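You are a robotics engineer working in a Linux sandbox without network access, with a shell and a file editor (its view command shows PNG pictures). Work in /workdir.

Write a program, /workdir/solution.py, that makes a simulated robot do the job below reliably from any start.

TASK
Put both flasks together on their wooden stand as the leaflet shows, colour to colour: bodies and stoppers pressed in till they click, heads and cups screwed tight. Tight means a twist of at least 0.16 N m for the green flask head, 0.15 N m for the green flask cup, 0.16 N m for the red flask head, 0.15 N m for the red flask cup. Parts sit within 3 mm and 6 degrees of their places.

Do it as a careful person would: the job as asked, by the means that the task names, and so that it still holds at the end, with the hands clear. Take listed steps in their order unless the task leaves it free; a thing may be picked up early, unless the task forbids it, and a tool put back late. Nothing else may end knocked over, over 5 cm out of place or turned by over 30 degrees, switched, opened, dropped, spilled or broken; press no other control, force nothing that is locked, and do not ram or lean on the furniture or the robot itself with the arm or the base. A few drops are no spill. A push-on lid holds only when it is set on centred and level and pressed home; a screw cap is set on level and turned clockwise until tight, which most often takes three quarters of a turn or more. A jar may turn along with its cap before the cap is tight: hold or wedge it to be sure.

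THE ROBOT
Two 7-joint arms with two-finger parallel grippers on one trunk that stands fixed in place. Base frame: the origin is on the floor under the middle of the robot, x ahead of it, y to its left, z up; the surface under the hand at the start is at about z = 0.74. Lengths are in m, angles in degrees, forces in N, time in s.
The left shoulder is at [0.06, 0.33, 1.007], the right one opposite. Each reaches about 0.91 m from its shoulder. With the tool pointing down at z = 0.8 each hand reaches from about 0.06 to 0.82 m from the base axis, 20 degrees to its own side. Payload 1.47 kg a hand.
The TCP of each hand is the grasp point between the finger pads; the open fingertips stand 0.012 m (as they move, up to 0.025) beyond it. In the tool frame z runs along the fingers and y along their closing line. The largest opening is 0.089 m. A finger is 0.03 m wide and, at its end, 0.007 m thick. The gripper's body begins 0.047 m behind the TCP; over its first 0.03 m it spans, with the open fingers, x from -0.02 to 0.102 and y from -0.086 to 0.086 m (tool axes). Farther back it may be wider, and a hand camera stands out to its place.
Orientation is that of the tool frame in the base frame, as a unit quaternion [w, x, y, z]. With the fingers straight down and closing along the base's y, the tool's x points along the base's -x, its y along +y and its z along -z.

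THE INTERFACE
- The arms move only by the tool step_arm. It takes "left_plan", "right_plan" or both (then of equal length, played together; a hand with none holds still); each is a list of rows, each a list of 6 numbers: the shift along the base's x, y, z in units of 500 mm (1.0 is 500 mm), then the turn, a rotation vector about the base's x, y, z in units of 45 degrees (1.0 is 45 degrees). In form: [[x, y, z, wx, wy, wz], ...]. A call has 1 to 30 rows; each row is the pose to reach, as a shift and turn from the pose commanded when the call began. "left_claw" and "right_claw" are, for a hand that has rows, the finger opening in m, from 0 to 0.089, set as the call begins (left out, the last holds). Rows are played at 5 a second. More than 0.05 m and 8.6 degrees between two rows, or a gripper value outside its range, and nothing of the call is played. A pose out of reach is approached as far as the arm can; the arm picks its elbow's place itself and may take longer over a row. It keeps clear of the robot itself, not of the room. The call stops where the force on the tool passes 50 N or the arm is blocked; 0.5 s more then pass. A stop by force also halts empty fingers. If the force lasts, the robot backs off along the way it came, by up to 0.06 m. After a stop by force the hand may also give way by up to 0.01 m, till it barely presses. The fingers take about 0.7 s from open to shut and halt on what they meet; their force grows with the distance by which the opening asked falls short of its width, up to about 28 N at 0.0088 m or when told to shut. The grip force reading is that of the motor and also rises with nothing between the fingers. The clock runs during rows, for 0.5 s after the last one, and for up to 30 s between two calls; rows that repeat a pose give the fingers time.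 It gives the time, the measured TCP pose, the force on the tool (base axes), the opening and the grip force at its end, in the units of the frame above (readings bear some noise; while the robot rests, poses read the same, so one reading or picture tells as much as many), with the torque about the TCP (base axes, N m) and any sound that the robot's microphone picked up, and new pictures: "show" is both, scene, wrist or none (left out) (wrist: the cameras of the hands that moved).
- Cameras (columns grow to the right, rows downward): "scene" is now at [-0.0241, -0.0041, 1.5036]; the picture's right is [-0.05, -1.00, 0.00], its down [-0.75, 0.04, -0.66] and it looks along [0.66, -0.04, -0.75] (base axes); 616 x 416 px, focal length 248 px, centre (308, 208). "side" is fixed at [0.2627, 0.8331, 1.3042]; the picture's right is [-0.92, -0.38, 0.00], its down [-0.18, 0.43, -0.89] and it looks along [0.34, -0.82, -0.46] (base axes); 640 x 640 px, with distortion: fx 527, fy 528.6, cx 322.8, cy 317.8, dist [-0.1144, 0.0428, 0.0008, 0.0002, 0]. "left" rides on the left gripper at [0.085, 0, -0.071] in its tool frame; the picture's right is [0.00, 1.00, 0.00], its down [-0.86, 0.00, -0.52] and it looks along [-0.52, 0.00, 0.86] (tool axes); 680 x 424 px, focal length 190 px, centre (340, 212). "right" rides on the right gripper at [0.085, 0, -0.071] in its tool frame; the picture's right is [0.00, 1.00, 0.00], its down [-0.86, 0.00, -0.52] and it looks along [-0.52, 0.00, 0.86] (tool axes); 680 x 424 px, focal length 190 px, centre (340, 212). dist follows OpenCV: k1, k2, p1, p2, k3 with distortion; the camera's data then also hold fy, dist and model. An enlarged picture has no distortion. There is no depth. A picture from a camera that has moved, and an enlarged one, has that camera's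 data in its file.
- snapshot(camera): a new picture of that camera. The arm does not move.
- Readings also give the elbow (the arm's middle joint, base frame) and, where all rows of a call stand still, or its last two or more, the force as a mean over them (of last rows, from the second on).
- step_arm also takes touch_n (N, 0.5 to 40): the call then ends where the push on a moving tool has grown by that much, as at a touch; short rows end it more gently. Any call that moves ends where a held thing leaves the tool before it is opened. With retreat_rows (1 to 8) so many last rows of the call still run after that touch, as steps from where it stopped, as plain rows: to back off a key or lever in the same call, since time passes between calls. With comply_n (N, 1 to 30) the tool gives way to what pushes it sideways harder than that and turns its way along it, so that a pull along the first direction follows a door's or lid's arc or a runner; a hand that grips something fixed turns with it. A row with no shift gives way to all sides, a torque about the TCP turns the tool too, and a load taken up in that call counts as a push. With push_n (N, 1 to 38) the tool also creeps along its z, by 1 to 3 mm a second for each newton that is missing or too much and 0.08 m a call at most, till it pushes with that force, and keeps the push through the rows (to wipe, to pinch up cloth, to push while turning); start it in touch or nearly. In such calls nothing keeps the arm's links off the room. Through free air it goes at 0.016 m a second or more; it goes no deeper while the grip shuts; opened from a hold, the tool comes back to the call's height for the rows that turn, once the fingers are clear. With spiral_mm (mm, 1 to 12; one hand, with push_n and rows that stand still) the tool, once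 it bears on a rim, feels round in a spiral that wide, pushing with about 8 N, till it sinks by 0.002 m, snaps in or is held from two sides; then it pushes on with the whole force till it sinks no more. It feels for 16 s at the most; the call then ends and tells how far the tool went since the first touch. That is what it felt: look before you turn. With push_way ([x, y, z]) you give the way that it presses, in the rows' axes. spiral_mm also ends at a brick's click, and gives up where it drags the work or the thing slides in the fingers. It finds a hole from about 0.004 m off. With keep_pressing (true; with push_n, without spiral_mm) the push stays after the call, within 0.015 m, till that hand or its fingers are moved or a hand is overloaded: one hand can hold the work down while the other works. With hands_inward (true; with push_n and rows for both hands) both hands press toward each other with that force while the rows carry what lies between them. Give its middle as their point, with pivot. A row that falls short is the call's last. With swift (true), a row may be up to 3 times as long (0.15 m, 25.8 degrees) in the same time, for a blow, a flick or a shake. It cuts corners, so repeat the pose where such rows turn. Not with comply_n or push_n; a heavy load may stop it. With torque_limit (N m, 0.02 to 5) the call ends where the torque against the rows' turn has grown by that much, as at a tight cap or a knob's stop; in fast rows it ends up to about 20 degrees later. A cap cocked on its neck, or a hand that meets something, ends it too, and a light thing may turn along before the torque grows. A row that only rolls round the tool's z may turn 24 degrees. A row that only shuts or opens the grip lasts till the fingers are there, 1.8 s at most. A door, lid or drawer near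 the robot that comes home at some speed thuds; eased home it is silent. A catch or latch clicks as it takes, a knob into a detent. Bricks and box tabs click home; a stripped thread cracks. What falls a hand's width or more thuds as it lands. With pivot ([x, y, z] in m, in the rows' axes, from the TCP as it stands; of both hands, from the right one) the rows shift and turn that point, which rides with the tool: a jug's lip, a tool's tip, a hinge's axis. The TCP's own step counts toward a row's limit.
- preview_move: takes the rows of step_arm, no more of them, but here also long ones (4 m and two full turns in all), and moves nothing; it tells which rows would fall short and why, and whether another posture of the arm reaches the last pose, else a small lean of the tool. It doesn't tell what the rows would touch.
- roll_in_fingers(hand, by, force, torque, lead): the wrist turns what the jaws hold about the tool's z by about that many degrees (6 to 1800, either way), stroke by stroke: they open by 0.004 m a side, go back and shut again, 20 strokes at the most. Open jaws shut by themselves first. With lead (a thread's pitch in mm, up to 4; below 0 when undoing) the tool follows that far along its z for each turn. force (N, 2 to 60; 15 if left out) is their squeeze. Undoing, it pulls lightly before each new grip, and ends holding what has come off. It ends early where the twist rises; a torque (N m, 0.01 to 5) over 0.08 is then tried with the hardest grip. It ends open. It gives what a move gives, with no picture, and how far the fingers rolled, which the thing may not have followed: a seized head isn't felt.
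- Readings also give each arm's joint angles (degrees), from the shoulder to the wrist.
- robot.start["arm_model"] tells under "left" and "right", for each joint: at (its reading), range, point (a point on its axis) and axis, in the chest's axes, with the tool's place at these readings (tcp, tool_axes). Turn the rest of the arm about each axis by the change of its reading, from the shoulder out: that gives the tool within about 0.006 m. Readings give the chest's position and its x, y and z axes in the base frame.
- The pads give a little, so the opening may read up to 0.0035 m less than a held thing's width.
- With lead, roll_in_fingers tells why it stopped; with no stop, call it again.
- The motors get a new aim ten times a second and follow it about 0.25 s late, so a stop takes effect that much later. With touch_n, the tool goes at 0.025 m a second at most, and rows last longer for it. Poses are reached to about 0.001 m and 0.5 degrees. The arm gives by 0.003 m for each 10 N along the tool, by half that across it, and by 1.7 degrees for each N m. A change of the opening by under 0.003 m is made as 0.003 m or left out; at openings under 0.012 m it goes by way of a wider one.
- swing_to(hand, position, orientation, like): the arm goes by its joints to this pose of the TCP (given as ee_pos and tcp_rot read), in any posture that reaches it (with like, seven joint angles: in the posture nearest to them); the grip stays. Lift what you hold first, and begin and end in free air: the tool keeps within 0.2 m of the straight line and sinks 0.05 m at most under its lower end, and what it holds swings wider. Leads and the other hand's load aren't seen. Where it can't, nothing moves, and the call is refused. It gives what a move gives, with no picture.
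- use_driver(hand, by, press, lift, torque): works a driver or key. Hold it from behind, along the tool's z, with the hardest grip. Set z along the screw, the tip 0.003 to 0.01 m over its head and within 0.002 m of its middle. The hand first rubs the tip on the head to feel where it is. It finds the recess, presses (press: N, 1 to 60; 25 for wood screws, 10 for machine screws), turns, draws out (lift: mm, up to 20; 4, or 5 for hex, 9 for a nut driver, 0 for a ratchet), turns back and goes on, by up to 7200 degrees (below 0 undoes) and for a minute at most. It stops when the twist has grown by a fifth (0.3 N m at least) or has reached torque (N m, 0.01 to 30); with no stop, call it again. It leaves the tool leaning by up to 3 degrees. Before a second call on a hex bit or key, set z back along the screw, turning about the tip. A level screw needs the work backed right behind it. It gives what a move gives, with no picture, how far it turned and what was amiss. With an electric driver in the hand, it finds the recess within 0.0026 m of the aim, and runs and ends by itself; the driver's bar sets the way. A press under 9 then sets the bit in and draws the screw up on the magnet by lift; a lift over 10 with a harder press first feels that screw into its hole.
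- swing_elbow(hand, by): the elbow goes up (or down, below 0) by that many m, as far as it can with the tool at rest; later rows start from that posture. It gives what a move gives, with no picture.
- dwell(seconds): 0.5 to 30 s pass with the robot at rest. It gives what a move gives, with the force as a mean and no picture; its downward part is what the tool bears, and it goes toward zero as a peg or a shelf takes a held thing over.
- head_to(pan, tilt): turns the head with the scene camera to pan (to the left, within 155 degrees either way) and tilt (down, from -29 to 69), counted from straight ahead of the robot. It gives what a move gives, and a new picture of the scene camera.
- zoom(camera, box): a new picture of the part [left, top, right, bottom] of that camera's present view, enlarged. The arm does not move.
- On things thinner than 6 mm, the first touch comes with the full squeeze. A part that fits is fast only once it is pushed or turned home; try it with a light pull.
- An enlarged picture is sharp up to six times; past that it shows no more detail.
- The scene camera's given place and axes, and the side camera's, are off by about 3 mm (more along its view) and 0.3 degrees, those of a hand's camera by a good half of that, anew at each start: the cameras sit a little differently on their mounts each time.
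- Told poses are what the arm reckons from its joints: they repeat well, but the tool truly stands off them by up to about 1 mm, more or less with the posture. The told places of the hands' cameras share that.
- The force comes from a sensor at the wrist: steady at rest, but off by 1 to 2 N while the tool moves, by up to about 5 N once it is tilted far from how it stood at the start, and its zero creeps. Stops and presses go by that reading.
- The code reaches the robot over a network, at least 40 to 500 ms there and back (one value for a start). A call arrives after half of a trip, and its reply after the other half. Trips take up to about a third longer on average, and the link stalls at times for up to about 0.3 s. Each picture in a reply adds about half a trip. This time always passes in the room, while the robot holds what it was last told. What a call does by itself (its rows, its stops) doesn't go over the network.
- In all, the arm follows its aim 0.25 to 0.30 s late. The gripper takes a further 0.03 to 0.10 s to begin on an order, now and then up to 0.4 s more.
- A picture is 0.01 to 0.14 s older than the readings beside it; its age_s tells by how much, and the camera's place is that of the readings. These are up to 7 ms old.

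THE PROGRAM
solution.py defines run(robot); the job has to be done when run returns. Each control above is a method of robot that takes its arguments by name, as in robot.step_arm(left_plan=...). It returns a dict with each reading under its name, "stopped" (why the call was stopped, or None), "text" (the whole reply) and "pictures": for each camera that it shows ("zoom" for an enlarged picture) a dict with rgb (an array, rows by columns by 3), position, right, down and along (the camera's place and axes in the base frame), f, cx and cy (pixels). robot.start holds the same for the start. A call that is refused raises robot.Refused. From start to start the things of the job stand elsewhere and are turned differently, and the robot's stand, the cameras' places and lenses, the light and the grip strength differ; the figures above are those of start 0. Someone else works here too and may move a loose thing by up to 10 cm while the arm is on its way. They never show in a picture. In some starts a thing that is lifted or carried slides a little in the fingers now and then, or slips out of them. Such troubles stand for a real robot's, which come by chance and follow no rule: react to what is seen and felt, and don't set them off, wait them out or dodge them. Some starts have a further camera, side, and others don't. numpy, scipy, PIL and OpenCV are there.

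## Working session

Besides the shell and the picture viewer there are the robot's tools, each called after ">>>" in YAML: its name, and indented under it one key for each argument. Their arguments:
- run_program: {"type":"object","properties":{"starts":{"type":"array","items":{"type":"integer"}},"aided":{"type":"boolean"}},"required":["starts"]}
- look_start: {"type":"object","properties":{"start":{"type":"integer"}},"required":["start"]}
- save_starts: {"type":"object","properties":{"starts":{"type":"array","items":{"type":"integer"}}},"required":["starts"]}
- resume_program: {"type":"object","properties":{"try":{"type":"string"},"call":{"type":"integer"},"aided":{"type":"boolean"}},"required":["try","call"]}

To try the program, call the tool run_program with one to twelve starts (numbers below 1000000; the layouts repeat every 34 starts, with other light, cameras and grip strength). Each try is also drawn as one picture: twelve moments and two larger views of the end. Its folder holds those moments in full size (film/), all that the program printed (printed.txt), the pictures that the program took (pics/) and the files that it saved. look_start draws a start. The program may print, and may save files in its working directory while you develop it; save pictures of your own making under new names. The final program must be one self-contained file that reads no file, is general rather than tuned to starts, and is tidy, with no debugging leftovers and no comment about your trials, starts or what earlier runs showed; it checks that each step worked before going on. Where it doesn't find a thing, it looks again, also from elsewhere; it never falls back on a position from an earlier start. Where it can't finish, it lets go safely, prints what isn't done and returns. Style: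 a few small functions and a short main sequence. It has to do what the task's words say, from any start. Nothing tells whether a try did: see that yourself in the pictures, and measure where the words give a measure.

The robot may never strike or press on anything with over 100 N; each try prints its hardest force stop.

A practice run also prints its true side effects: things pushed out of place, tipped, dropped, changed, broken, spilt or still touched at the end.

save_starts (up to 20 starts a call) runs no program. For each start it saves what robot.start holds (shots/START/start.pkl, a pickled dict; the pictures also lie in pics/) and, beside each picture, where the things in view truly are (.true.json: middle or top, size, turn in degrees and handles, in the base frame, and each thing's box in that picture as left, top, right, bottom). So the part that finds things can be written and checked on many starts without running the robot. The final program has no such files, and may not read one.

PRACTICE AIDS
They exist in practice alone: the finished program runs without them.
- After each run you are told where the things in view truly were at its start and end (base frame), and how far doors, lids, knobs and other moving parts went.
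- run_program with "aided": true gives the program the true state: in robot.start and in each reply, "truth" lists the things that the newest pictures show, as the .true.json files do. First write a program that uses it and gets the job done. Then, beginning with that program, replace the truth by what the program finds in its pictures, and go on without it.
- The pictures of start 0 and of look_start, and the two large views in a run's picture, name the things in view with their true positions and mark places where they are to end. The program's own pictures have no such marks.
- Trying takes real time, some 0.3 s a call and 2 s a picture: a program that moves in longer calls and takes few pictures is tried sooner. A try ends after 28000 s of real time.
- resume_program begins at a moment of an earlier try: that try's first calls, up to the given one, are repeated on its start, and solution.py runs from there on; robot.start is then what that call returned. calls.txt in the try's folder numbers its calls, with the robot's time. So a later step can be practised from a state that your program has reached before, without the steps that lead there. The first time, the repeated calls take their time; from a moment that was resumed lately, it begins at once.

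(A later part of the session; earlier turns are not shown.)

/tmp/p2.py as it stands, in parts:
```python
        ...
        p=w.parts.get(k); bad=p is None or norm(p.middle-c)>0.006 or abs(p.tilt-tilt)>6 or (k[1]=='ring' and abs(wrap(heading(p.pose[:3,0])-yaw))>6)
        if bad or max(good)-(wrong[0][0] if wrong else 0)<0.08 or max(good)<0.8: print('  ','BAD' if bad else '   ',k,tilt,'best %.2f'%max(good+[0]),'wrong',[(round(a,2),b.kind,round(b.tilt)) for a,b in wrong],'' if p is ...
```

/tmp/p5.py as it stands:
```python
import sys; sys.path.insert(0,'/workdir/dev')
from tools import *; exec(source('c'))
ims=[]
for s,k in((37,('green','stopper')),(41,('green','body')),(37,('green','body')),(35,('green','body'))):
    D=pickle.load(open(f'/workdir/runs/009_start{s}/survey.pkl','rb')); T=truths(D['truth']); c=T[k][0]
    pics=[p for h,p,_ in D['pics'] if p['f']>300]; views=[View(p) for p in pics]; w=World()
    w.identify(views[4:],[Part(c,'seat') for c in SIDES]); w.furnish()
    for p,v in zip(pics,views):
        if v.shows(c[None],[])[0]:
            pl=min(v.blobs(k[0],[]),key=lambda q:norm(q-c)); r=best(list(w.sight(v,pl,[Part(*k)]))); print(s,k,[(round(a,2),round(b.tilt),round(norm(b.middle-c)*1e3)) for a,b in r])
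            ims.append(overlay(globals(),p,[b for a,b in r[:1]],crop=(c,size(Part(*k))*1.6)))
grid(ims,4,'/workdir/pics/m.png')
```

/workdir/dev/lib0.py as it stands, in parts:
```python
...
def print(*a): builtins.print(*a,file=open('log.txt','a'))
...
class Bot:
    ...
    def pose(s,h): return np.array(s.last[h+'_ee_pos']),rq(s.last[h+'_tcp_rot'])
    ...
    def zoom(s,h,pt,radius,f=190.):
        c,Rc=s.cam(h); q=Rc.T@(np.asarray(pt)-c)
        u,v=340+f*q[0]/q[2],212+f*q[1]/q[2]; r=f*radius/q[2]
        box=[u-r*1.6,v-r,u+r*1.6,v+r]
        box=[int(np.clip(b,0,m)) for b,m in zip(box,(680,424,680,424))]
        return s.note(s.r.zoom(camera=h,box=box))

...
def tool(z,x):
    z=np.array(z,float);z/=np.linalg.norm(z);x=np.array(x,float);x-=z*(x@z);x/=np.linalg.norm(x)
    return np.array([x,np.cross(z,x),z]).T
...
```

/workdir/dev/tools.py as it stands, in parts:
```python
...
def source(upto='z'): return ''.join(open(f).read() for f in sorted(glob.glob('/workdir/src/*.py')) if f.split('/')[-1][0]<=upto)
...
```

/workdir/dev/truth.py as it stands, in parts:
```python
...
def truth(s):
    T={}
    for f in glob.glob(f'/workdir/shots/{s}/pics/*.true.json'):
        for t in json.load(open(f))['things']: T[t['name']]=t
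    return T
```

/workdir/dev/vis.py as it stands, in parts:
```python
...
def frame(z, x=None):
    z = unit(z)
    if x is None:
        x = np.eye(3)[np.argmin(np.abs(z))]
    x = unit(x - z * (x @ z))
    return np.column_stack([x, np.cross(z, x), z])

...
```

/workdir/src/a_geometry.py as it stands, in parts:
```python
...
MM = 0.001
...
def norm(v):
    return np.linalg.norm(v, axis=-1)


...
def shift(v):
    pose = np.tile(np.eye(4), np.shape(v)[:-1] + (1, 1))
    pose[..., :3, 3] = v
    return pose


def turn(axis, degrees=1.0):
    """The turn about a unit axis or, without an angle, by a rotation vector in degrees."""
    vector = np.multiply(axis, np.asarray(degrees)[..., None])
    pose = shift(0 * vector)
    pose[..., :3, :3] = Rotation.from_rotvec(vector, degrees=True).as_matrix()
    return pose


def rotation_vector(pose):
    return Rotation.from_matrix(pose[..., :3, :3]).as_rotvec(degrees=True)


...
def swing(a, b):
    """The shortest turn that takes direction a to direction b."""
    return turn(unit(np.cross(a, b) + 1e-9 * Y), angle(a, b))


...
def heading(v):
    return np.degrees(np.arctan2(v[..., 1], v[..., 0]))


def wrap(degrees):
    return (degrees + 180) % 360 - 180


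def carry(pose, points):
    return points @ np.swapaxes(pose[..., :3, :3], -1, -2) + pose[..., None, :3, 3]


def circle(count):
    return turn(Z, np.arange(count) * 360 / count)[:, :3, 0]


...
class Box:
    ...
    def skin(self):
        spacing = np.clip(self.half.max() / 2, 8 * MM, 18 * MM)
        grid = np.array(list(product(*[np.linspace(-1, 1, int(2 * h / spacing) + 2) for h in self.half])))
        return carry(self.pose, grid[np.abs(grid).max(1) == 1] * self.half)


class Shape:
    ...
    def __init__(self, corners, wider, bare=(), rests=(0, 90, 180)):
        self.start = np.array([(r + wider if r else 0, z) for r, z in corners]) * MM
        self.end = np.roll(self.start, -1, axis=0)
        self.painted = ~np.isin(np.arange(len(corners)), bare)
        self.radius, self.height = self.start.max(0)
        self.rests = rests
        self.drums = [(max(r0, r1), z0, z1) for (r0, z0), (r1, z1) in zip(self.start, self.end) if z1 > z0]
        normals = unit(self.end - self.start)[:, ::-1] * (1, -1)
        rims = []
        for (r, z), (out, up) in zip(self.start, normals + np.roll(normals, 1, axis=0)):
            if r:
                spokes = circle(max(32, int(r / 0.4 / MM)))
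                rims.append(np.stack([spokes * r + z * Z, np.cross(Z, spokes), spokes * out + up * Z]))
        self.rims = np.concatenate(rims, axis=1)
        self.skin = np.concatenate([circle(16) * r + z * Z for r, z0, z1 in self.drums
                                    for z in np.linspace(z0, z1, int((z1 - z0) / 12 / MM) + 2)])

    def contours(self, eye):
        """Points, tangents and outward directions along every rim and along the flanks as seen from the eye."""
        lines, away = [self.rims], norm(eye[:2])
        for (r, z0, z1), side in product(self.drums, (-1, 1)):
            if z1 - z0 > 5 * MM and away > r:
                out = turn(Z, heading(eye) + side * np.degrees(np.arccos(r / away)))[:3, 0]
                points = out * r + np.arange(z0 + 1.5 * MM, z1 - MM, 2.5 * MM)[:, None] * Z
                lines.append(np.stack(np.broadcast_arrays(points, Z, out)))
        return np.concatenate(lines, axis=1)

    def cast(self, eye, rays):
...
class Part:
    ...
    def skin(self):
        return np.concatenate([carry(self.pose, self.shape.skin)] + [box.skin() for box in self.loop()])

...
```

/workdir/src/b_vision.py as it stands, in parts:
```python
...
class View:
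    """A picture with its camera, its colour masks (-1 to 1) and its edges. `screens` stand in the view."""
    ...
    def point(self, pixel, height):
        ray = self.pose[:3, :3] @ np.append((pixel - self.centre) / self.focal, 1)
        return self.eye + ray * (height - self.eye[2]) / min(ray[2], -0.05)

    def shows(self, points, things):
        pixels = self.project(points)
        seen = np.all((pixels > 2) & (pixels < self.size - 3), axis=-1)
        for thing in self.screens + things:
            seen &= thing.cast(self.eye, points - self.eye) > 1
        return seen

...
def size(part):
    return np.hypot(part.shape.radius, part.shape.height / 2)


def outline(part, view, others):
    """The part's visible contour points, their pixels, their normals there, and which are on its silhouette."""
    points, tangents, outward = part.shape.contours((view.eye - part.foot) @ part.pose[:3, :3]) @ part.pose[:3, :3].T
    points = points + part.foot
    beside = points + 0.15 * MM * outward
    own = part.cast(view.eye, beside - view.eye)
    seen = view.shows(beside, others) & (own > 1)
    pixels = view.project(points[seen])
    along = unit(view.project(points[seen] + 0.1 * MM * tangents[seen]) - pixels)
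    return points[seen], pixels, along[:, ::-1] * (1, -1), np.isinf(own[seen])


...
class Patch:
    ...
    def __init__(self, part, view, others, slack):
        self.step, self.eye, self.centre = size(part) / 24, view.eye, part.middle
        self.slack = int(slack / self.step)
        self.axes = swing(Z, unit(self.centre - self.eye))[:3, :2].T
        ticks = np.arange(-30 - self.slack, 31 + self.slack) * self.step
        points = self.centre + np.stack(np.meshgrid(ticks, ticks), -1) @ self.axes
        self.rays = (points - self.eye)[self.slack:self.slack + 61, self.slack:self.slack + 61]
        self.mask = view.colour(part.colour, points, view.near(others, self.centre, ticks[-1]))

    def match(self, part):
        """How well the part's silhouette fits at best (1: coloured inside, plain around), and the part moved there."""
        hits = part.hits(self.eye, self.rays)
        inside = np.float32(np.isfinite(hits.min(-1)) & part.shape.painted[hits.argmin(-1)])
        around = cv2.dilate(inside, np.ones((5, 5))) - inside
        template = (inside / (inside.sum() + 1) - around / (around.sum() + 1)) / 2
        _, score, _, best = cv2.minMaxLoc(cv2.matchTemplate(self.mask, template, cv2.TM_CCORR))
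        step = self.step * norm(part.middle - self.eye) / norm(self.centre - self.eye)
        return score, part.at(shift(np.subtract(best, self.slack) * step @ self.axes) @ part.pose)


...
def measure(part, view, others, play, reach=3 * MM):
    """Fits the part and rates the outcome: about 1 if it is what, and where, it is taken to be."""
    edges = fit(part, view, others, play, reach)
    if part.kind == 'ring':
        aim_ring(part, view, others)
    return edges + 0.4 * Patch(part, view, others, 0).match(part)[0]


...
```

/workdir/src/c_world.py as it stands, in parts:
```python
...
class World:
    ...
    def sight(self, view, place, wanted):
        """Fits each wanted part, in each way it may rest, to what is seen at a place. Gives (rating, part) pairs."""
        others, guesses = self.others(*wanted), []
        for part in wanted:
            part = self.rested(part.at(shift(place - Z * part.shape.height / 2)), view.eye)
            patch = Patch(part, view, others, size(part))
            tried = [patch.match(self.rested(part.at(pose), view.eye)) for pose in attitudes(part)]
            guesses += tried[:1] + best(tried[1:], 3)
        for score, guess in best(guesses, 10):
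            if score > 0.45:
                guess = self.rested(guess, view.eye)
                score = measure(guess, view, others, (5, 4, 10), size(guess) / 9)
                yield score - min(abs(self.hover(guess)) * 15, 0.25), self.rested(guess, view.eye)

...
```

View /workdir/pics/m.png

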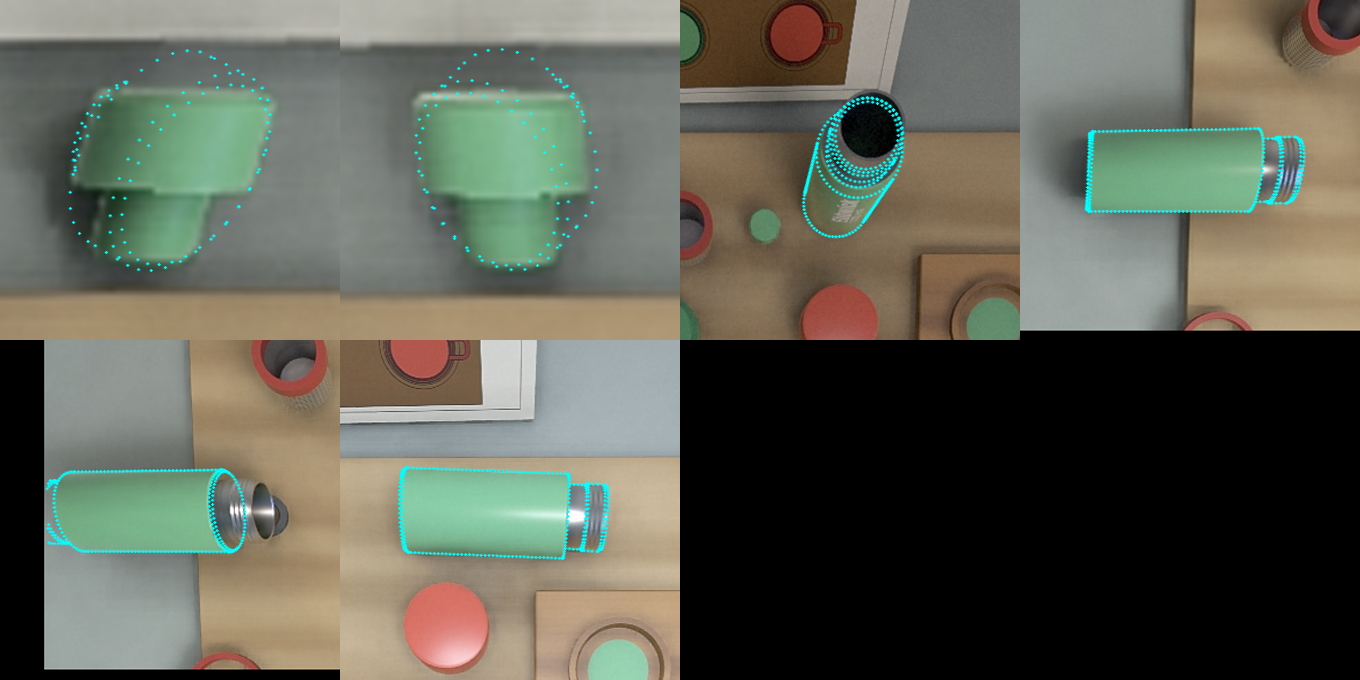

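```bash
cd /workdir && python3 - <<'E'
def sub(f,*pairs):
    s=open(f).read()
    for a,b in zip(pairs[::2],pairs[1::2]):
        assert s.count(a)==1,(f,a,s.count(a)); s=s.replace(a,b)
    open(f,'w').write(s)
open('/workdir/dev/ed.py','w').write('''def sub(f,*pairs):
    f='/workdir/src/'+f if '/' not in f else f
    s=open(f).read()
    for a,b in zip(pairs[::2],pairs[1::2]):
        assert s.count(a)==1,(f,a,s.count(a)); s=s.replace(a,b)
    open(f,'w').write(s)
def between(f,a,b,new):
    f='/workdir/src/'+f if '/' not in f else f
    s=open(f).read(); i=s.index(a); j=s.index(b,i+1) if b else len(s); open(f,'w').write(s[:i]+new+s[j:])
''')
sub('src/a_geometry.py',
'''        rims = []
        for (r, z), (out, up) in zip(self.start, normals + np.roll(normals, 1, axis=0)):
            if r:
                spokes = circle(max(32, int(r / 0.4 / MM)))
                rims.append(np.stack([spokes * r + z * Z, np.cross(Z, spokes), spokes * out + up * Z]))
        self.rims = np.concatenate(rims, axis=1)
''','''        rims, self.crisp = [], []
        for (r, z), before, after in zip(self.start, np.roll(normals, 1, axis=0), normals):
            if r:
                spokes, (out, up) = circle(max(32, int(r / 0.4 / MM))), before + after
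                rims.append(np.stack([spokes * r + z * Z, np.cross(Z, spokes), spokes * out + up * Z]))
                self.crisp += [before[0] == 0 or after[0] == 0] * len(spokes)
        self.rims = np.concatenate(rims, axis=1)
''',
'''        """Points, tangents and outward directions along every rim and along the flanks as seen from the eye."""''',
'''        """Points, tangents and outward directions along the rims and the flanks, and which bound a flat face."""''',
'''        return np.concatenate(lines, axis=1)
''','''        lines = np.concatenate(lines, axis=1)
        return lines, np.pad(self.crisp, (0, lines.shape[1] - len(self.crisp)))
''')
sub('src/b_vision.py',
'''    points, tangents, outward = part.shape.contours((view.eye - part.foot) @ part.pose[:3, :3]) @ part.pose[:3, :3].T
''','''    lines, crisp = part.shape.contours((view.eye - part.foot) @ part.pose[:3, :3])
    points, tangents, outward = lines @ part.pose[:3, :3].T
''',
"    seen = view.shows(beside, others) & (own > 1)\n","    seen = view.shows(beside, others) & np.where(crisp, own > 1, np.isinf(own))\n",
'''        around = cv2.dilate(inside, np.ones((5, 5))) - inside
''','''        fringe = cv2.dilate(inside, np.ones((self.blur, self.blur)))
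        around = cv2.dilate(fringe, np.ones((5, 5))) - fringe
''',
'''        self.slack = int(slack / self.step)
''','''        self.slack = int(slack / self.step)
        self.blur = 1 + 2 * round(1.2 * norm(self.centre - self.eye) / view.focal / self.step)
''')
sub('src/c_world.py',"""                score = measure(guess, view, others, (5, 4, 10), size(guess) / 9)
""","""                score = measure(guess, view, others, (5, 4, 8), size(guess) / 9)
                score -= 0.2 * (not view.shows(guess.skin(), []).all())
""")
E
python3 /tmp/p5.py; sed -i 's/max(good)<0.8/max(good)<0.72/' /tmp/p2.py; python3 /tmp/p2.py 35 36 37 38 39 40 > /tmp/o1 & python3 /tmp/p2.py 41 42 43 44 45 46 >/tmp/o2; wait; cat /tmp/o1 /tmp/o2
```

```text
37 ('green', 'stopper') [(0.79, 57, 2), (0.57, 52, 4), (0.48, 7, 1), (0.47, 93, 3)]
37 ('green', 'stopper') [(0.72, 56, 2), (0.51, 4, 1), (0.43, 92, 2), (0.41, 91, 2)]
41 ('green', 'body') [(0.45, 3, 3)]
37 ('green', 'body') [(0.77, 82, 2), (0.76, 82, 2), (0.72, 99, 25), (0.09, 3, 46)]
37 ('green', 'body') [(0.57, 99, 23), (0.48, 90, 8), (0.24, 96, 5)]
35 ('green', 'body') [(0.65, 90, 5), (0.57, 90, 27), (0.45, 90, 27), (0.04, 1, 41)]
start 35 time 0.2 9.5 46 missing []
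       ('green', 'body') 90 best 0.65 wrong [(0.57, 'body', 90)] (array([-2.7,  3.7,  0.3]), 90)
   BAD ('green', 'stopper') 0 best 0.80 wrong [(0.66, 'stopper', 173)] (array([-1. ,  2.5,  0.9]), 8)
       ('red', 'cup') 0 best 1.04 wrong [(0.97, 'cup', 4)] (array([-2.3,  3.5,  0.5]), 1)
start 36 time 0.2 13.4 49 missing []
   BAD ('green', 'stopper') 0 best 0.94 wrong [(0.73, 'stopper', 179)] (array([0.5, 0.1, 0.8]), 7)
       ('red', 'cup') 0 best 1.05 wrong [(1.04, 'cup', 5)] (array([0.5, 0.7, 0.6]), 1)
   BAD ('red', 'stopper') 0 best 0.87 wrong [(0.73, 'stopper', 52)] (array([-0.9,  0.7,  1. ]), 6)
start 37 time 0.2 14.8 40 missing []
       ('green', 'body') 82 best 0.77 wrong [(0.72, 'body', 99)] (array([-0.7,  1.1,  0.9]), 82)
   BAD ('green', 'boot') 20 best 0.65 wrong [(0.82, 'cup', 10)] (array([-0.2,  0.2, -2.8]), 168)
       ('red', 'body') 90 best 0.79 wrong [(0.76, 'body', 91)] (array([0.9, 0.2, 2.1]), 88)
start 38 time 0.3 13.7 51 missing []
       ('green', 'body') 90 best 0.73 wrong [(0.72, 'body', 92)] (array([-0.7, -2. ,  2.5]), 88)
       ('green', 'cup') 0 best 1.02 wrong [(1.0, 'cup', 168)] (array([0.9, 2.7, 0.8]), 2)
   BAD ('green', 'stopper') 0 best 0.87 wrong [(0.7, 'stopper', 179)] (array([1.1, 3.4, 0.8]), 8)
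       ('red', 'cup') 0 best 0.95 wrong [(0.94, 'cup', 167)] (array([-0.5, -1.6,  0.9]), 2)
   BAD ('red', 'stopper') 0 best 0.96 wrong [(0.9, 'stopper', 55)] (array([0.6, 2.9, 1. ]), 6)
start 39 time 0.2 14.9 42 missing ['red head']
   BAD ('green', 'stopper') 0 best 0.77 wrong [(0.63, 'stopper', 177)] (array([-0.6,  1.1,  0.8]), 7)
   BAD ('red', 'cup') 0 best 0.94 wrong [(1.01, 'cup', 168)] (array([ -34.6, -526.9,    5.1]), 168)
   BAD ('red', 'head') 0 best 0.97 wrong [(1.01, 'cup', 168)] 
   BAD ('red', 'stopper') 0 best 0.92 wrong [(0.8, 'stopper', 53)] (array([2.1, 2. , 1.1]), 7)
start 40 time 0.3 12.5 47 missing []
       ('green', 'cup') 0 best 1.09 wrong [(1.01, 'cup', 6)] (array([ 1.4, -2.6,  0.7]), 2)
   BAD ('green', 'stopper') 0 best 0.97 wrong [(0.87, 'stopper', 59)] (array([-0. ,  0.4,  0.8]), 7)
   BAD ('red', 'body') 90 best 0.65 wrong [(0.66, 'body', 92)] (array([-10.2, -22.2,   1.4]), 92)
   BAD ('red', 'cup') 0 best 0.91 wrong [(1.01, 'cup', 4)] (array([1.4, 0.6, 4.5]), 10)
       ('red', 'head') 0 best 1.08 wrong [(1.01, 'cup', 4)] (array([ 1.5, -2.3,  0.1]), 0)
   BAD ('red', 'stopper') 0 best 0.94 wrong [(0.93, 'stopper', 55)] (array([0.4, 1.3, 1. ]), 6)
start 41 time 0.1 9.4 46 missing ['green body']
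   BAD ('green', 'body') 0 best 0.45 wrong [(0.17, 'body', 5)] 
       ('green', 'head') 0 best 1.01 wrong [(0.96, 'cup', 12)] (array([ 0.7, -1. ,  0.1]), 0)
   BAD ('green', 'ring') 0 best 0.81 wrong [(0.31, 'ring', 18)] (array([-0.6, -2.2,  4.6]), 10)
       ('green', 'stopper') 0 best 0.69 wrong [(0.63, 'stopper', 59)] (array([ 0.6, -0.9,  0.6]), 6)
   BAD ('red', 'body') 91 best 0.71 wrong [(0.44, 'body', 91)] (array([ 2.7, -2.5, -8. ]), 90)
       ('red', 'cup') 0 best 0.93 wrong [(0.9, 'cup', 3)] (array([ 0.4, -0.3,  0.9]), 2)
   BAD ('red', 'stopper') 0 best 0.90 wrong [(0.87, 'stopper', 54)] (array([-1. , -2.4,  1. ]), 6)
start 42 time 0.1 12.2 43 missing []
       ('green', 'body') 90 best 0.72 wrong [(0.67, 'body', 91)] (array([0.8, 0.1, 0.8]), 89)
       ('green', 'cup') 0 best 1.05 wrong [(1.0, 'cup', 5)] (array([-0.1,  2.2,  0.5]), 1)
   BAD ('green', 'stopper') 0 best 0.93 wrong [(0.86, 'stopper', 58)] (array([ 1.9, -0. ,  0.8]), 7)
       ('red', 'body') 90 best 0.74 wrong [(0.66, 'body', 90)] (array([-0.6,  2.2,  0.1]), 90)
       ('red', 'cup') 0 best 0.99 wrong [(0.97, 'cup', 3)] (array([1.5, 1. , 0.5]), 1)
       ('red', 'stopper') 0 best 0.80 wrong [(0.76, 'stopper', 48)] (array([-0.1,  2.5,  0.4]), 2)
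start 43 time 0.3 15.7 45 missing []
       ('green', 'body') 90 best 0.69 wrong [(0.61, 'body', 90)] (array([-0.8, -2. ,  0.2]), 90)
       ('green', 'cup') 0 best 0.97 wrong [(0.93, 'cup', 4)] (array([-0.6, -0.8,  0.8]), 2)
   BAD ('green', 'stopper') 0 best 0.93 wrong [(0.83, 'stopper', 57)] (array([ 0.1, -1.7,  0.8]), 8)
       ('red', 'ring') 0 best 0.70 wrong [(0.37, 'strainer', 178)] (array([-1. , -1.8,  1. ]), 1)
   BAD ('red', 'stopper') 0 best 0.94 wrong [(0.83, 'stopper', 55)] (array([ 0.2, -0.7,  1. ]), 7)
start 44 time 0.2 11.4 41 missing []
   BAD ('green', 'ring') 0 best 0.86 wrong [(0.31, 'strainer', 85)] (array([3.2, 0.3, 3.6]), 8)
   BAD ('green', 'stopper') 0 best 0.86 wrong [(0.66, 'stopper', 179)] (array([-2.1, -2.6,  0.8]), 7)
       ('red', 'body') 90 best 0.76 wrong [(0.7, 'body', 91)] (array([3.7, 1.8, 1.3]), 92)
       ('red', 'cup') 0 best 0.93 wrong [(0.94, 'cup', 4)] (array([-2.3, -0.5,  0.5]), 1)
   BAD ('red', 'stopper') 0 best 0.77 wrong [(0.81, 'stopper', 50)] (array([6.3, 1.3, 4.1]), 50)
start 45 time 0.3 16.1 45 missing []
   BAD ('green', 'body') 90 best 0.75 wrong [(0.43, 'body', 91)] (array([-6.2, -2.9,  0.2]), 90)
       ('green', 'cup') 0 best 1.03 wrong [(0.99, 'cup', 5)] (array([-1.7, -0.2,  0.8]), 2)
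   BAD ('green', 'head') 0 best 1.23 wrong [(0.99, 'cup', 5)] (array([-5.2, -3. ,  0. ]), 0)
   BAD ('green', 'ring') 0 best 1.04 wrong [(0.3, 'ring', 15)] (array([-1. , -0.2,  3. ]), 6)
   BAD ('green', 'stopper') 0 best 0.83 wrong [(0.77, 'stopper', 54)] (array([-4.7, -1.5,  0.7]), 6)
       ('red', 'body') 90 best 0.76 wrong [(0.69, 'body', 90)] (array([-1.3,  0.1,  0. ]), 90)
       ('red', 'cup') 0 best 1.02 wrong [(0.99, 'cup', 4)] (array([-4.9, -2.1,  0.4]), 1)
       ('red', 'stopper') 0 best 0.83 wrong [(0.76, 'stopper', 50)] (array([-0.8,  0.1,  0.8]), 5)
   BAD ('red', 'strainer') 0 best 1.30 wrong [(0.56, 'strainer', 170)] (array([-6.2,  0.6,  0.5]), 2)
start 46 time 0.2 12.9 42 missing []
       ('green', 'body') 90 best 0.74 wrong [(0.7, 'body', 90)] (array([-1.9,  2.9,  0.3]), 90)
   BAD ('green', 'stopper') 0 best 0.59 wrong [(0.63, 'stopper', 178)] (array([-0.4,  2. ,  1.2]), 13)
       ('red', 'body') 90 best 0.70 wrong [(0.64, 'body', 92)] (array([ 0.6, -0.4,  0.9]), 91)
       ('red', 'cup') 0 best 0.93 wrong [(1.01, 'cup', 5)] (array([-1.6,  2.4,  0.8]), 2)
   BAD ('red', 'stopper') 0 best 0.91 wrong [(0.85, 'stopper', 55)] (array([ 1.2, -0.8,  1.1]), 7)
```

```bash
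cd /workdir && cat > src/d_hand.py <<'E'
# ---------------------------------------------------------------- the hands

DOWN = turn(X, 180)


def reach_of_tips(opening):
    """How far beyond the TCP the fingertips stand; they swing on links."""
    return np.sqrt(0.055 ** 2 - (opening / 2 - 0.009) ** 2) - 0.030


def finger_boxes(opening, closing_to):
    """The fingers in the tool frame, as wide as at `opening` and as long as at `closing_to`."""
    half, tip, root = opening / 2 / MM, reach_of_tips(closing_to) / MM, reach_of_tips(opening) / MM
    sections = [(16, 7, root - 10, tip), (16, 14, root - 40, tip - 10), (14, 22, root - 52, root - 40),
                (14, 36, root - 66, root - 52), (14, 44, root - 90, root - 66)]
    return [((-x, side * half, z0), (x, side * (half + thick), z1)) for x, thick, z0, z1 in sections for side in (-1, 1)]


HOUSING = [((-22, -54, -105), (32, 54, -47)), ((-58, -18, -125), (-30, 18, -82)), ((73, -13, -102), (112, 13, -67)),
           ((35, -8, -130), (80, 8, -95)), ((-42, -45, -300), (42, 45, -105))]
HOUSING_SKIN = np.concatenate([Box(*corners).skin() for corners in HOUSING])


def gripper_skin(opening, closing_to):
    return np.concatenate([HOUSING_SKIN] + [Box(*corners).skin() for corners in finger_boxes(opening, closing_to)])


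def pointing(place, direction=-Z, yaw=0.0):
    """The tool pose along a direction, as reached from pointing down with the camera towards `yaw`."""
    return shift(place) @ swing(-Z, direction) @ turn(Z, yaw) @ DOWN


def yaw_of(pose):
    return heading((swing(pose[..., :3, 2], -Z) @ pose)[..., :3, 0])


class Hand:
    """One arm with its gripper and camera. `held` is the part in its fingers, posed in the tool frame."""

    def __init__(self, robot, name):
        self.robot, self.name, self.side = robot, name, 1 if name == 'left' else -1
        self.shoulder = np.array([0.06, 0.33 * self.side, 1.007])
        self.mount, self.held = np.eye(4), None
        self.read(robot.start)

    def read(self, reply):
        place, (w, *xyz), self.force, self.torque, self.width, self.joints = (
            np.array(reply[f'{self.name}_{key}'])
            for key in ('ee_pos', 'tcp_rot', 'ft_force', 'ft_torque', 'gripper_width', 'joint angles'))
        self.pose = shift(place) @ turn(Rotation.from_quat([*xyz, w]).as_rotvec(degrees=True))
        return reply

    @property
    def place(self):
        return self.pose[:3, 3]

    def wrist(self, pose):
        """Where the wrist is, from the shoulder, for a pose of the tool."""
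        return pose[..., :3, 3] - 0.25 * pose[..., :3, 2] - self.shoulder

    def twist(self, pose):
        """About how far the last joint is from its middle in a pose."""
        return wrap(yaw_of(pose) - heading(self.wrist(pose)))

    def line(self, start, end, stride=0.045):
        """Poses from start to end, in steps that fit a row, turning the way that the last joint allows."""
        yaws = [heading(self.wrist(pose)) + self.twist(pose) for pose in (start, end)]
        lean = swing(start[:3, 2], end[:3, 2])
        turning = 1.2 * np.hypot(yaws[1] - yaws[0], norm(rotation_vector(lean)))
        count = int(max(norm(end[:3, 3] - start[:3, 3]) / stride, turning / 8.2)) + 1
        parts = np.arange(1, count + 1) / count
        directions = turn(rotation_vector(lean), parts)[:, :3, :3] @ start[:3, 2]
        places = start[:3, 3] + parts[:, None] * (end[:3, 3] - start[:3, 3])
        return list(pointing(places, directions, yaws[0] + parts * (yaws[1] - yaws[0])))

    def rows(self, poses):
        poses = np.array(poses)
        turns = rotation_vector(poses @ inv(self.pose))
        return np.hstack([(poses[:, :3, 3] - self.place) / 0.5, turns / 45]).tolist()

    def play(self, rows, opening=None, **options):
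        if opening is not None:
            options[self.name + '_claw'] = float(np.clip(opening, 0, 0.089))
        return self.read(self.robot.step_arm(**{self.name + '_plan': rows}, **options))

    def follow(self, poses, opening=None, **options):
        """Goes through the poses; says whether it was stopped on the way."""
        for first in range(0, len(poses), 20):
            if self.play(self.rows(poses[first:first + 20]), opening, **options)['stopped']:
                return True
        return False

    def go(self, pose, opening=None, **options):
        return self.follow(self.line(self.pose, pose) + [pose], opening, **options)

    def swing_to(self, pose, like):
        x, y, z, w = Rotation.from_matrix(pose[:3, :3]).as_quat().tolist()
        self.read(self.robot.swing_to(hand=self.name, position=pose[:3, 3].tolist(), orientation=[w, x, y, z],
                                      like=np.array(like, float).tolist()))

    def view(self, point=None, radius=0.0):
        """A picture from the wrist: the whole of it, or enlarged about a ball."""
        if point is None:
            picture = self.robot.snapshot(camera=self.name)['pictures'][self.name]
        else:
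            x, y, z = carry(inv(self.pose @ CAMERA), point[None])[0]
            half = np.clip(190 * radius * norm([x, y, z]) / z ** 2, 36, 200) * np.array([1.6, 1])
            centre = np.clip((340 + 190 * x / z, 212 + 190 * y / z), half, (680, 424) - half)
            box = np.concatenate([centre - half, centre + half]).round().astype(int).tolist()
            picture = self.robot.zoom(camera=self.name, box=box)['pictures']['zoom']
        solid = finger_boxes(self.width, self.width) + HOUSING[:1]
        return View(picture, self.mount, [Box(*corners, self.pose) for corners in solid])


CAMERA = shift((0.085, 0, -0.071)) @ turn(Y, -31.2) @ turn(Z, 90)


E
cat > dev/hook.py <<'E'


# ======== practice hook
import builtins as _b, pickle as _pk, time as _time
np.set_printoptions(precision=1, suppress=True, linewidth=250, legacy='1.25')
def log(*a): _b.print(*a, file=open('log.txt', 'a'))
class Spy:
    def __init__(s, robot):
        s.r, s.start, s.Refused, s.n, s.truth, s.t = robot, robot.start, robot.Refused, 0, {}, 0
        for t in robot.start.get('truth') or []: s.truth[t['name']] = t
    def __getattr__(s, name):
        def call(**kw):
            s.n += 1
            try: rep = getattr(s.r, name)(**kw)
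            except s.Refused as e: log(f'    #{s.n} {name} REFUSED', e); raise
            for t in rep.get('truth') or []: s.truth[t['name']] = t
            s.t = rep.get('t', s.t)
            h = kw.get('hand') or kw.get('camera') or ('left' if 'left_plan' in kw else 'right')
            if name in ('zoom', 'snapshot'): return rep
            if name == 'preview_move':
                log(f'    #{s.n} preview {h}', rep['text'].replace('\n', ' | ')[:330]); return rep
            g = lambda k: np.array(rep[f'{h}_{k}'])
            extra = [l for l in rep['text'].split('\n') if l.startswith('heard') or 'rolled' in l or 'short' in l]
            opts = {k: (len(v) if 'plan' in k else round(v, 4) if isinstance(v, float) else v) for k, v in kw.items() if k not in ('hand', 'position', 'orientation', 'like')}
            log(f'    #{s.n} t{s.t:.0f} {name[:5]} {h[0]}', *[f"{k.split('_')[-1] if 'plan' in k or 'claw' in k else k}={v}" for k, v in opts.items()], g('ee_pos') * 1e3, 'F', g('ft_force'), 'Tz %.2f' % g('ft_torque')[2], 'w %.1f' % (g('gripper_width') * 1e3), 'J', g('joint angles').round().astype(int), 'STOP ' + rep['stopped'][:60] if rep['stopped'] else '', *[e[:160] for e in extra])
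            return rep
        return call
E
cat > dev/build.py <<'E'
import sys; sys.path.insert(0,'/workdir/dev')
from tools import source
open('/workdir/solution.py','w').write(source()+open('/workdir/dev/hook.py').read()+''.join(open(f).read() for f in sys.argv[1:]))
E
cat > /tmp/t1.py <<'E'
def run(robot):
    r=Spy(robot); L,R=Hand(r,'left'),Hand(r,'right')
    R.swing_to(pointing([0.33,-0.40,1.03]),[0,0,0,90,0,90,0]); L.swing_to(pointing([0.33,0.40,1.03]),[0,0,0,90,0,90,0])
    v=L.view(); log('cam',(inv(L.pose@CAMERA)@v.pose)[:3]*1e3)
    t0=_time.time(); rep=robot.preview_move(left_plan=L.rows([pointing([0.6,0.3,0.9])])); log({k:v for k,v in rep.items()},_time.time()-t0)
    rep=robot.preview_move(left_plan=L.rows([pointing([0.6,0.3,0.9]),pointing([0.9,0.3,0.9]),pointing([0.6,0.3,0.9])])); log(rep['text'])
    rep=robot.preview_move(left_plan=L.rows([pointing([0.6,0.3,0.9],yaw=y) for y in(100,170,200)])); log(rep['text'])
    for place in([0.7,0.2,0.92],[0.4,0.05,0.92]):
      for lean,yaw in((0,0),(0,180),(90,90),(90,-90),(-90,-90),(-90,90),(180,0),(45,45),(135,-45),(-135,45)):
        p=pointing(place,(turn(Z,lean)@turn(Y,-45))[:3,:3]@-Z,yaw); path=L.line(L.pose,p)
        log('place',place,'lean',lean,'yaw',yaw,'twist %.0f'%L.twist(p),'wrist %.2f'%norm(L.wrist(p)))
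        rep=r.preview_move(left_plan=L.rows(path[2::3]+[p]))
        L.follow(path+[p]); log('     err',(L.place-p[:3,3])*1e3,rotation_vector(L.pose@inv(p)))
        L.go(pointing([0.45,0.3,1.0]))
E
python3 dev/build.py /tmp/t1.py
```

```text
(no output)
```

>>> run_program:
  starts: [1]

```text
start 1: the program ran to its end; ended at 151 s after 70 calls; force stops 0; side effects: none; picture: runs/018_start1/film.png
truly, at the start (base frame, m): green flask boot middle [0.38, 0.185, 0.75], turned 118.0 degrees; green carry ring middle [0.362, -0.168, 0.744], turned -140.0 degrees; small tea strainer middle [0.599, -0.147, 0.771], turned -83.0 degrees; red flask boot middle [0.512, -0.276, 0.759], turned -88.0 degrees; red carry ring middle [0.455, 0.291, 0.752], turned 30.0 degrees; large tea strainer middle [0.695, 0.322, 0.771], turned -96.0 degrees; green flask body middle [0.698, 0.145, 0.773], turned -121.0 degrees; green flask head middle [0.64, 0.477, 0.759], turned -100.0 degrees; green spout stopper middle [0.61, 0.388, 0.758], turned 135.0 degrees; green flask cup middle [0.672, -0.25, 0.764], turned -90.0 degrees; red flask body middle [0.741, -0.051, 0.777], turned -19.0 degrees; red flask head middle [0.679, -0.348, 0.768], turned -93.0 degrees; red spout stopper middle [0.575, -0.295, 0.758], turned 13.0 degrees; red flask cup middle [0.629, 0.182, 0.764], turned -78.0 degrees; flask stand middle [0.603, 0.01, 0.758], turned -90.0 degrees; flask kit board middle [0.603, 0.01, 0.747], turned -90.0 degrees
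truly, at the end (base frame, m): green flask boot middle [0.38, 0.185, 0.75], turned 118.0 degrees; green carry ring middle [0.362, -0.168, 0.744], turned -140.0 degrees; small tea strainer middle [0.599, -0.147, 0.771], turned -83.0 degrees; red flask boot middle [0.512, -0.276, 0.759], turned -88.0 degrees; red carry ring middle [0.455, 0.291, 0.752], turned 30.0 degrees; large tea strainer middle [0.695, 0.322, 0.771], turned -96.0 degrees; green flask body middle [0.698, 0.145, 0.773], turned -121.0 degrees; green flask head middle [0.64, 0.477, 0.759], turned -100.0 degrees; green spout stopper middle [0.61, 0.388, 0.758], turned 135.0 degrees; green flask cup middle [0.672, -0.25, 0.764], turned -90.0 degrees; red flask body middle [0.741, -0.051, 0.777], turned -19.0 degrees; red flask head middle [0.679, -0.348, 0.768], turned -93.0 degrees; red spout stopper middle [0.575, -0.295, 0.758], turned 13.0 degrees; red flask cup middle [0.629, 0.182, 0.764], turned -78.0 degrees; flask stand middle [0.603, 0.01, 0.758], turned -90.0 degrees; flask kit board middle [0.603, 0.01, 0.747], turned -90.0 degrees
```

```bash
cd /workdir && cut -c1-700 runs/018_start1/log.txt | grep -v "left_plan\|\[450\.\|\[449\.\|\[451\.\|\[450 " | head -120
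```

```text
    #1 t4 swing r [ 329.9 -399.9 1029.7] F [0.2 0.2 0. ] Tz -0.01 w 88.9 J [ 28 -48 -29 140 -21  84   9] 
    #2 t7 swing l [ 329.7  400.5 1029.9] F [-0.1  0.3 -0.3] Tz -0.01 w 88.9 J [ 28 -48 -29 140 -21  84   9] 
cam [[1000.    -1.3    0.2    0.2]
 [   1.3 1000.    -1.2   -0.1]
 [  -0.2    1.2 1000.     0. ]]
{'stopped': None, 'text': 'every row is in reach', 'every row is in reach': '', 'pictures': {}} 0.17536377906799316
left hand would fall short: row 2, 3 (row 2: the arm is stretched; short by 0.132 m and 0.0 degrees; another posture of the arm reaches the last pose)
every row is in reach
place [0.7, 0.2, 0.92] lean 0 yaw 0 twist 16 wrist 0.49
    #4 preview left every row is in reach
    #5 t11 step_ l plan=11 [699.6 199.1 920.1] F [ 0.  -0.4  0. ] Tz 0.04 w 88.9 J [ 41  24 -32 120 -16  -4  32] 
     err [-0.4 -0.9  0.1] [ 0.3  0.3 -0. ]
place [0.7, 0.2, 0.92] lean 0 yaw 180 twist -164 wrist 0.49
    #7 preview left every row is in reach
    #8 t17 step_ l plan=20 [628.7 228.4 942.5] F [-0.2 -0.4 -0.3] Tz 0.04 w 88.9 J [  45    7  -35  128   -9   15 -109] 
    #9 t20 step_ l plan=9 [700.4 200.  920.8] F [ 0.  -0.4  0.1] Tz 0.05 w 88.9 J [  38   23  -30  119  -22   -3 -143] 
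     err [0.4 0.  0.8] [-0.1  0.5 -0. ]
    #10 t24 step_ l plan=20 [521.1 271.2 977.4] F [-0.2 -0.2 -0.1] Tz 0.02 w 88.9 J [ 47 -12 -37 129 -13  49 -34] 
place [0.7, 0.2, 0.92] lean 90 yaw 90 twist 116 wrist 0.72
    #12 preview left every row is in reach
    #13 t31 step_ l plan=16 [700.3 199.9 919.5] F [-1.   0.3 -0.3] Tz -0.11 w 88.9 J [ 36  67 -32  34 -13  98 108] 
     err [ 0.3 -0.1 -0.5] [0.2 0.  0.2]
    #14 t34 step_ l plan=16 [ 450.   299.9 1000.6] F [ 0.5  0.  -0.3] Tz 0.00 w 88.9 J [ 35 -18 -27 128  -9  69  12] 
place [0.7, 0.2, 0.92] lean 90 yaw -90 twist -64 wrist 0.72
    #15 preview left every row is in reach
    #16 t38 step_ l plan=16 [700.1 200.8 920.9] F [-1.2  0.2  0. ] Tz -0.12 w 88.9 J [ 32  66 -21  33 -23 100 -70] 
     err [0.1 0.8 0.9] [0.1 0.  0.4]
place [0.7, 0.2, 0.92] lean -90 yaw -90 twist -94 wrist 0.65
    #18 preview left every row is in reach
    #19 t46 step_ l plan=16 [700.3 200.7 920.2] F [ 1.1 -0.2  0.8] Tz -0.10 w 88.9 J [  13   43  -24   75   62   82 -116] 
     err [0.3 0.7 0.2] [-0.1  0.3 -0.1]
    #20 t50 step_ l plan=16 [ 450.1  300.6 1000.3] F [ 0.   0.1 -0.1] Tz 0.00 w 88.9 J [ 41 -20 -32 128 -11  69  14] 
place [0.7, 0.2, 0.92] lean -90 yaw 90 twist 86 wrist 0.65
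    #21 preview left every row is in reach
    #22 t54 step_ l plan=16 [699.8 199.6 919. ] F [ 1.1 -0.1  0.7] Tz -0.11 w 88.9 J [ 18  44 -32  75  66  84  63] 
     err [-0.2 -0.4 -1. ] [ 0.  -0.2  0.2]
    #23 t58 step_ l plan=16 [ 450.4  299.9 1000.5] F [ 0.1 -0.1 -0.1] Tz -0.01 w 88.9 J [ 44 -20 -35 128 -12  69  15] 
place [0.7, 0.2, 0.92] lean 180 yaw 0 twist 9 wrist 0.83
    #24 preview left left hand would fall short: row 2, 3 (row 2: the arm is stretched; short by 0.055 m and 8.0 degrees; no clear posture reaches the last pose from here)
    #25 t60 step_ l plan=8 [615.2 233.6 947. ] F [0.1 0.3 0.2] Tz 0.01 w 88.9 J [ 13  63 -25  23  24 125   4]  left hand out of reach, approached as far as the arm can: row 5 (row 5: the arm is stretched; short by 0.015 m and 2.0 degrees)
     err [-84.8  33.6  27. ] [  0.1 -15.   -0.3]
    #26 t62 step_ l plan=6 [ 450.   300.2 1000.1] F [0.4 0.1 0. ] Tz 0.01 w 88.9 J [ 53 -23 -42 128 -16  70  18] 
place [0.7, 0.2, 0.92] lean 45 yaw 45 twist 71 wrist 0.58
    #27 preview left every row is in reach
    #28 t66 step_ l plan=11 [699.4 200.9 919.9] F [-0.6 -0.1 -0.5] Tz -0.02 w 88.9 J [ 55  34 -41 100 -32  39  91] 
     err [-0.6  0.9 -0.1] [-0.1 -0.1 -0.1]
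place [0.7, 0.2, 0.92] lean 135 yaw -45 twist -27 wrist 0.81
    #30 preview left left hand would fall short: row 3, 4 (row 3: the arm is stretched; short by 0.052 m and 11.0 degrees; no clear posture reaches the last pose from here)
    #31 t71 step_ l plan=11 [629.2 228.3 941.5] F [-0.5  0.4 -0.1] Tz -0.01 w 88.9 J [ 23  66 -31  23   8 121 -27]  left hand out of reach, approached as far as the arm can: row 8 (row 8: the arm is stretched; short by 0.023 m and 5.0 degrees)
     err [-70.8  28.3  21.5] [ -3.2 -14.4   9.9]
place [0.7, 0.2, 0.92] lean -135 yaw 45 twist 45 wrist 0.77
    #33 preview left left hand would fall short: row 3, 4 (row 3: the arm is stretched; short by 0.024 m and 5.0 degrees; no clear posture reaches the last pose from here; it does with the tool turned by [4.0, -26.0, 15.0] degrees about the base axes)
    #34 t77 step_ l plan=11 [654.2 218.1 934.8] F [0.8 0.2 0.6] Tz -0.04 w 88.9 J [  5  66 -27  24  51 119  38]  left hand out of reach, approached as far as the arm can: row 9 (row 9: the arm is stretched; short by 0.023 m and 5.0 degrees)
     err [-45.8  18.1  14.8] [ 1.9 -9.8 -6.1]
place [0.4, 0.05, 0.92] lean 0 yaw 0 twist 60 wrist 0.34
    #36 preview left every row is in reach
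    #37 t81 step_ l plan=8 [399.8  49.2 920.2] F [ 0.1 -0.3 -0.1] Tz 0.05 w 88.9 J [ 41 -14   7 149 -72  32 108] 
     err [-0.2 -0.8  0.2] [ 0.1  0.1 -0.3]
place [0.4, 0.05, 0.92] lean 0 yaw 180 twist -120 wrist 0.34
    #39 preview left every row is in reach
    #40 t88 step_ l plan=20 [413.7 121.7 942.7] F [ 0.  -0.3 -0.2] Tz 0.03 w 88.9 J [ 70 -28 -32 151 -58  40 -49] 
    #41 t91 step_ l plan=9 [400.4  49.9 919.8] F [-0.1 -0.2 -0.2] Tz 0.03 w 88.9 J [ 76 -15 -26 149 -78  39 -69] 
     err [ 0.4 -0.1 -0.2] [-0.2 -0.1 -0.2]
    #42 t95 step_ l plan=20 [435.8 229.  977.3] F [-0.2 -0.2 -0.2] Tz 0.01 w 88.9 J [ 59 -32 -37 142 -29  56 -12] 
    #43 t98 step_ l plan=9 [ 450.   300.1 1000. ] F [ 0.   0.  -0.1] Tz 0.00 w 88.9 J [ 50 -22 -40 128 -15  70  17] 
place [0.4, 0.05, 0.92] lean 90 yaw 90 twist 143 wrist 0.58
    #44 preview left every row is in reach
    #45 t102 step_ l plan=16 [400.1  48.9 919.7] F [-1.1  0.3 -0.3] Tz -0.11 w 88.9 J [ 65  26 -14  96 -20  95 146] 
     err [ 0.1 -1.1 -0.3] [-0.4 -0.1  0.1]
    #46 t106 step_ l plan=16 [ 450.1  299.8 1000.3] F [ 0.1  0.1 -0.1] Tz 0.00 w 88.9 J [ 49 -22 -39 128 -15  70  17] 
place [0.4, 0.05, 0.92] lean 90 yaw -90 twist -37 wrist 0.58
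    #47 preview left every row is in reach
    #48 t110 step_ l plan=16 [399.8  50.1 919.6] F [-0.9  0.2 -0.5] Tz -0.10 w 88.9 J [ 68  27 -18  96 -19  95 -36] 
     err [-0.2  0.1 -0.4] [0.3 0.1 0.1]
    #49 t114 step_ l plan=16 [ 450.8  299.9 1000.9] F [-0.1 -0.1 -0.2] Tz 0.00 w 88.9 J [ 49 -22 -39 128 -14  70  17] 
place [0.4, 0.05, 0.92] lean -90 yaw -90 twist -73 wrist 0.37
    #50 preview left every row is in reach
    #51 t118 step_ l plan=16 [399.2  49.9 919. ] F [1.  0.1 0.7] Tz -0.09 w 88.9 J [102 -41 -77 150   3  21 -70] 
     err [-0.8 -0.1 -1. ] [ 0.3  0.2 -0.3]
    #52 t121 step_ l plan=16 [ 450.3  299.8 1000.1] F [ 0.2  0.1 -0.1] Tz 0.00 w 88.9 J [ 49 -21 -39 128 -14  70  17] 
place [0.4, 0.05, 0.92] lean -90 yaw 90 twist 107 wrist 0.37
    #53 preview left every row is in reach
    #54 t125 step_ l plan=16 [399.7  50.5 919.8] F [ 1.1 -0.1  0.7] Tz -0.11 w 88.9 J [ 62 -12 -35 146  60  38  70] 
     err [-0.3  0.5 -0.2] [0.1 0.1 0.2]
    #55 t129 step_ l plan=16 [ 450.6  300.  1000.7] F [ 0.2  0.  -0.2] Tz 0.00 w 88.9 J [ 48 -21 -39 128 -14  70  16] 
place [0.4, 0.05, 0.92] lean 180 yaw 0 twist 28 wrist 0.59
    #56 preview left every row is in reach
    #57 t131 step_ l plan=8 [399.3  48.8 919.2] F [0.2 0.2 0.1] Tz 0.02 w 88.9 J [ 51  33 -30  88  30 108  16] 
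     err [-0.7 -1.2 -0.8] [ 0.1  0.  -0. ]
    #58 t133 step_ l plan=8 [ 450.2  301.4 1000.8] F [ 0.2  0.2 -0.5] Tz 0.00 w 88.9 J [ 50 -22 -40 127 -14  70  17] 
place [0.4, 0.05, 0.92] lean 45 yaw 45 twist 107 wrist 0.47
    #59 preview left every row is in reach
    #60 t137 step_ l plan=11 [400.5  50.5 919.6] F [-0.7 -0.2 -0.4] Tz -0.02 w 88.9 J [ 54   6   6 125 -47  71 129] 
     err [ 0.5  0.5 -0.4] [ 0.   0.1 -0. ]
    #61 t140 step_ l plan=11 [ 449.8  300.2 1000.7] F [ 0.  -0.1  0.1] Tz 0.01 w 88.9 J [ 49 -22 -39 128 -14  70  17] 
place [0.4, 0.05, 0.92] lean 135 yaw -45 twist -4 wrist 0.62
    #62 preview left every row is in reach
    #63 t143 step_ l plan=11 [399.7  50.  919.4] F [-0.7  0.6 -0.3] Tz -0.01 w 88.9 J [ 57  38 -23  77   6 112 -12] 
     err [-0.3  0.  -0.6] [ 0.   0.3 -0.1]
    #64 t146 step_ l plan=11 [ 450.2  299.6 1000.5] F [ 0.2  0.2 -0.2] Tz 0.00 w 88.9 J [ 50 -22 -40 128 -15  70  18] 
place [0.4, 0.05, 0.92] lean -135 yaw 45 twist 63 wrist 0.50
    #65 preview left every row is in reach
    #66 t148 step_ l plan=11 [400.   49.7 919.6] F [1.1 0.4 0.6] Tz -0.05 w 88.9 J [ 57  14 -41 117  48  84  41] 
     err [ 0.  -0.3 -0.4] [-0.1  0.1  0.1]
    #67 t151 step_ l plan=11 [ 450.4  300.1 1000.2] F [ 0.1  0.1 -0.2] Tz 0.01 w 88.9 J [ 50 -22 -40 128 -15  70  17] 
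```

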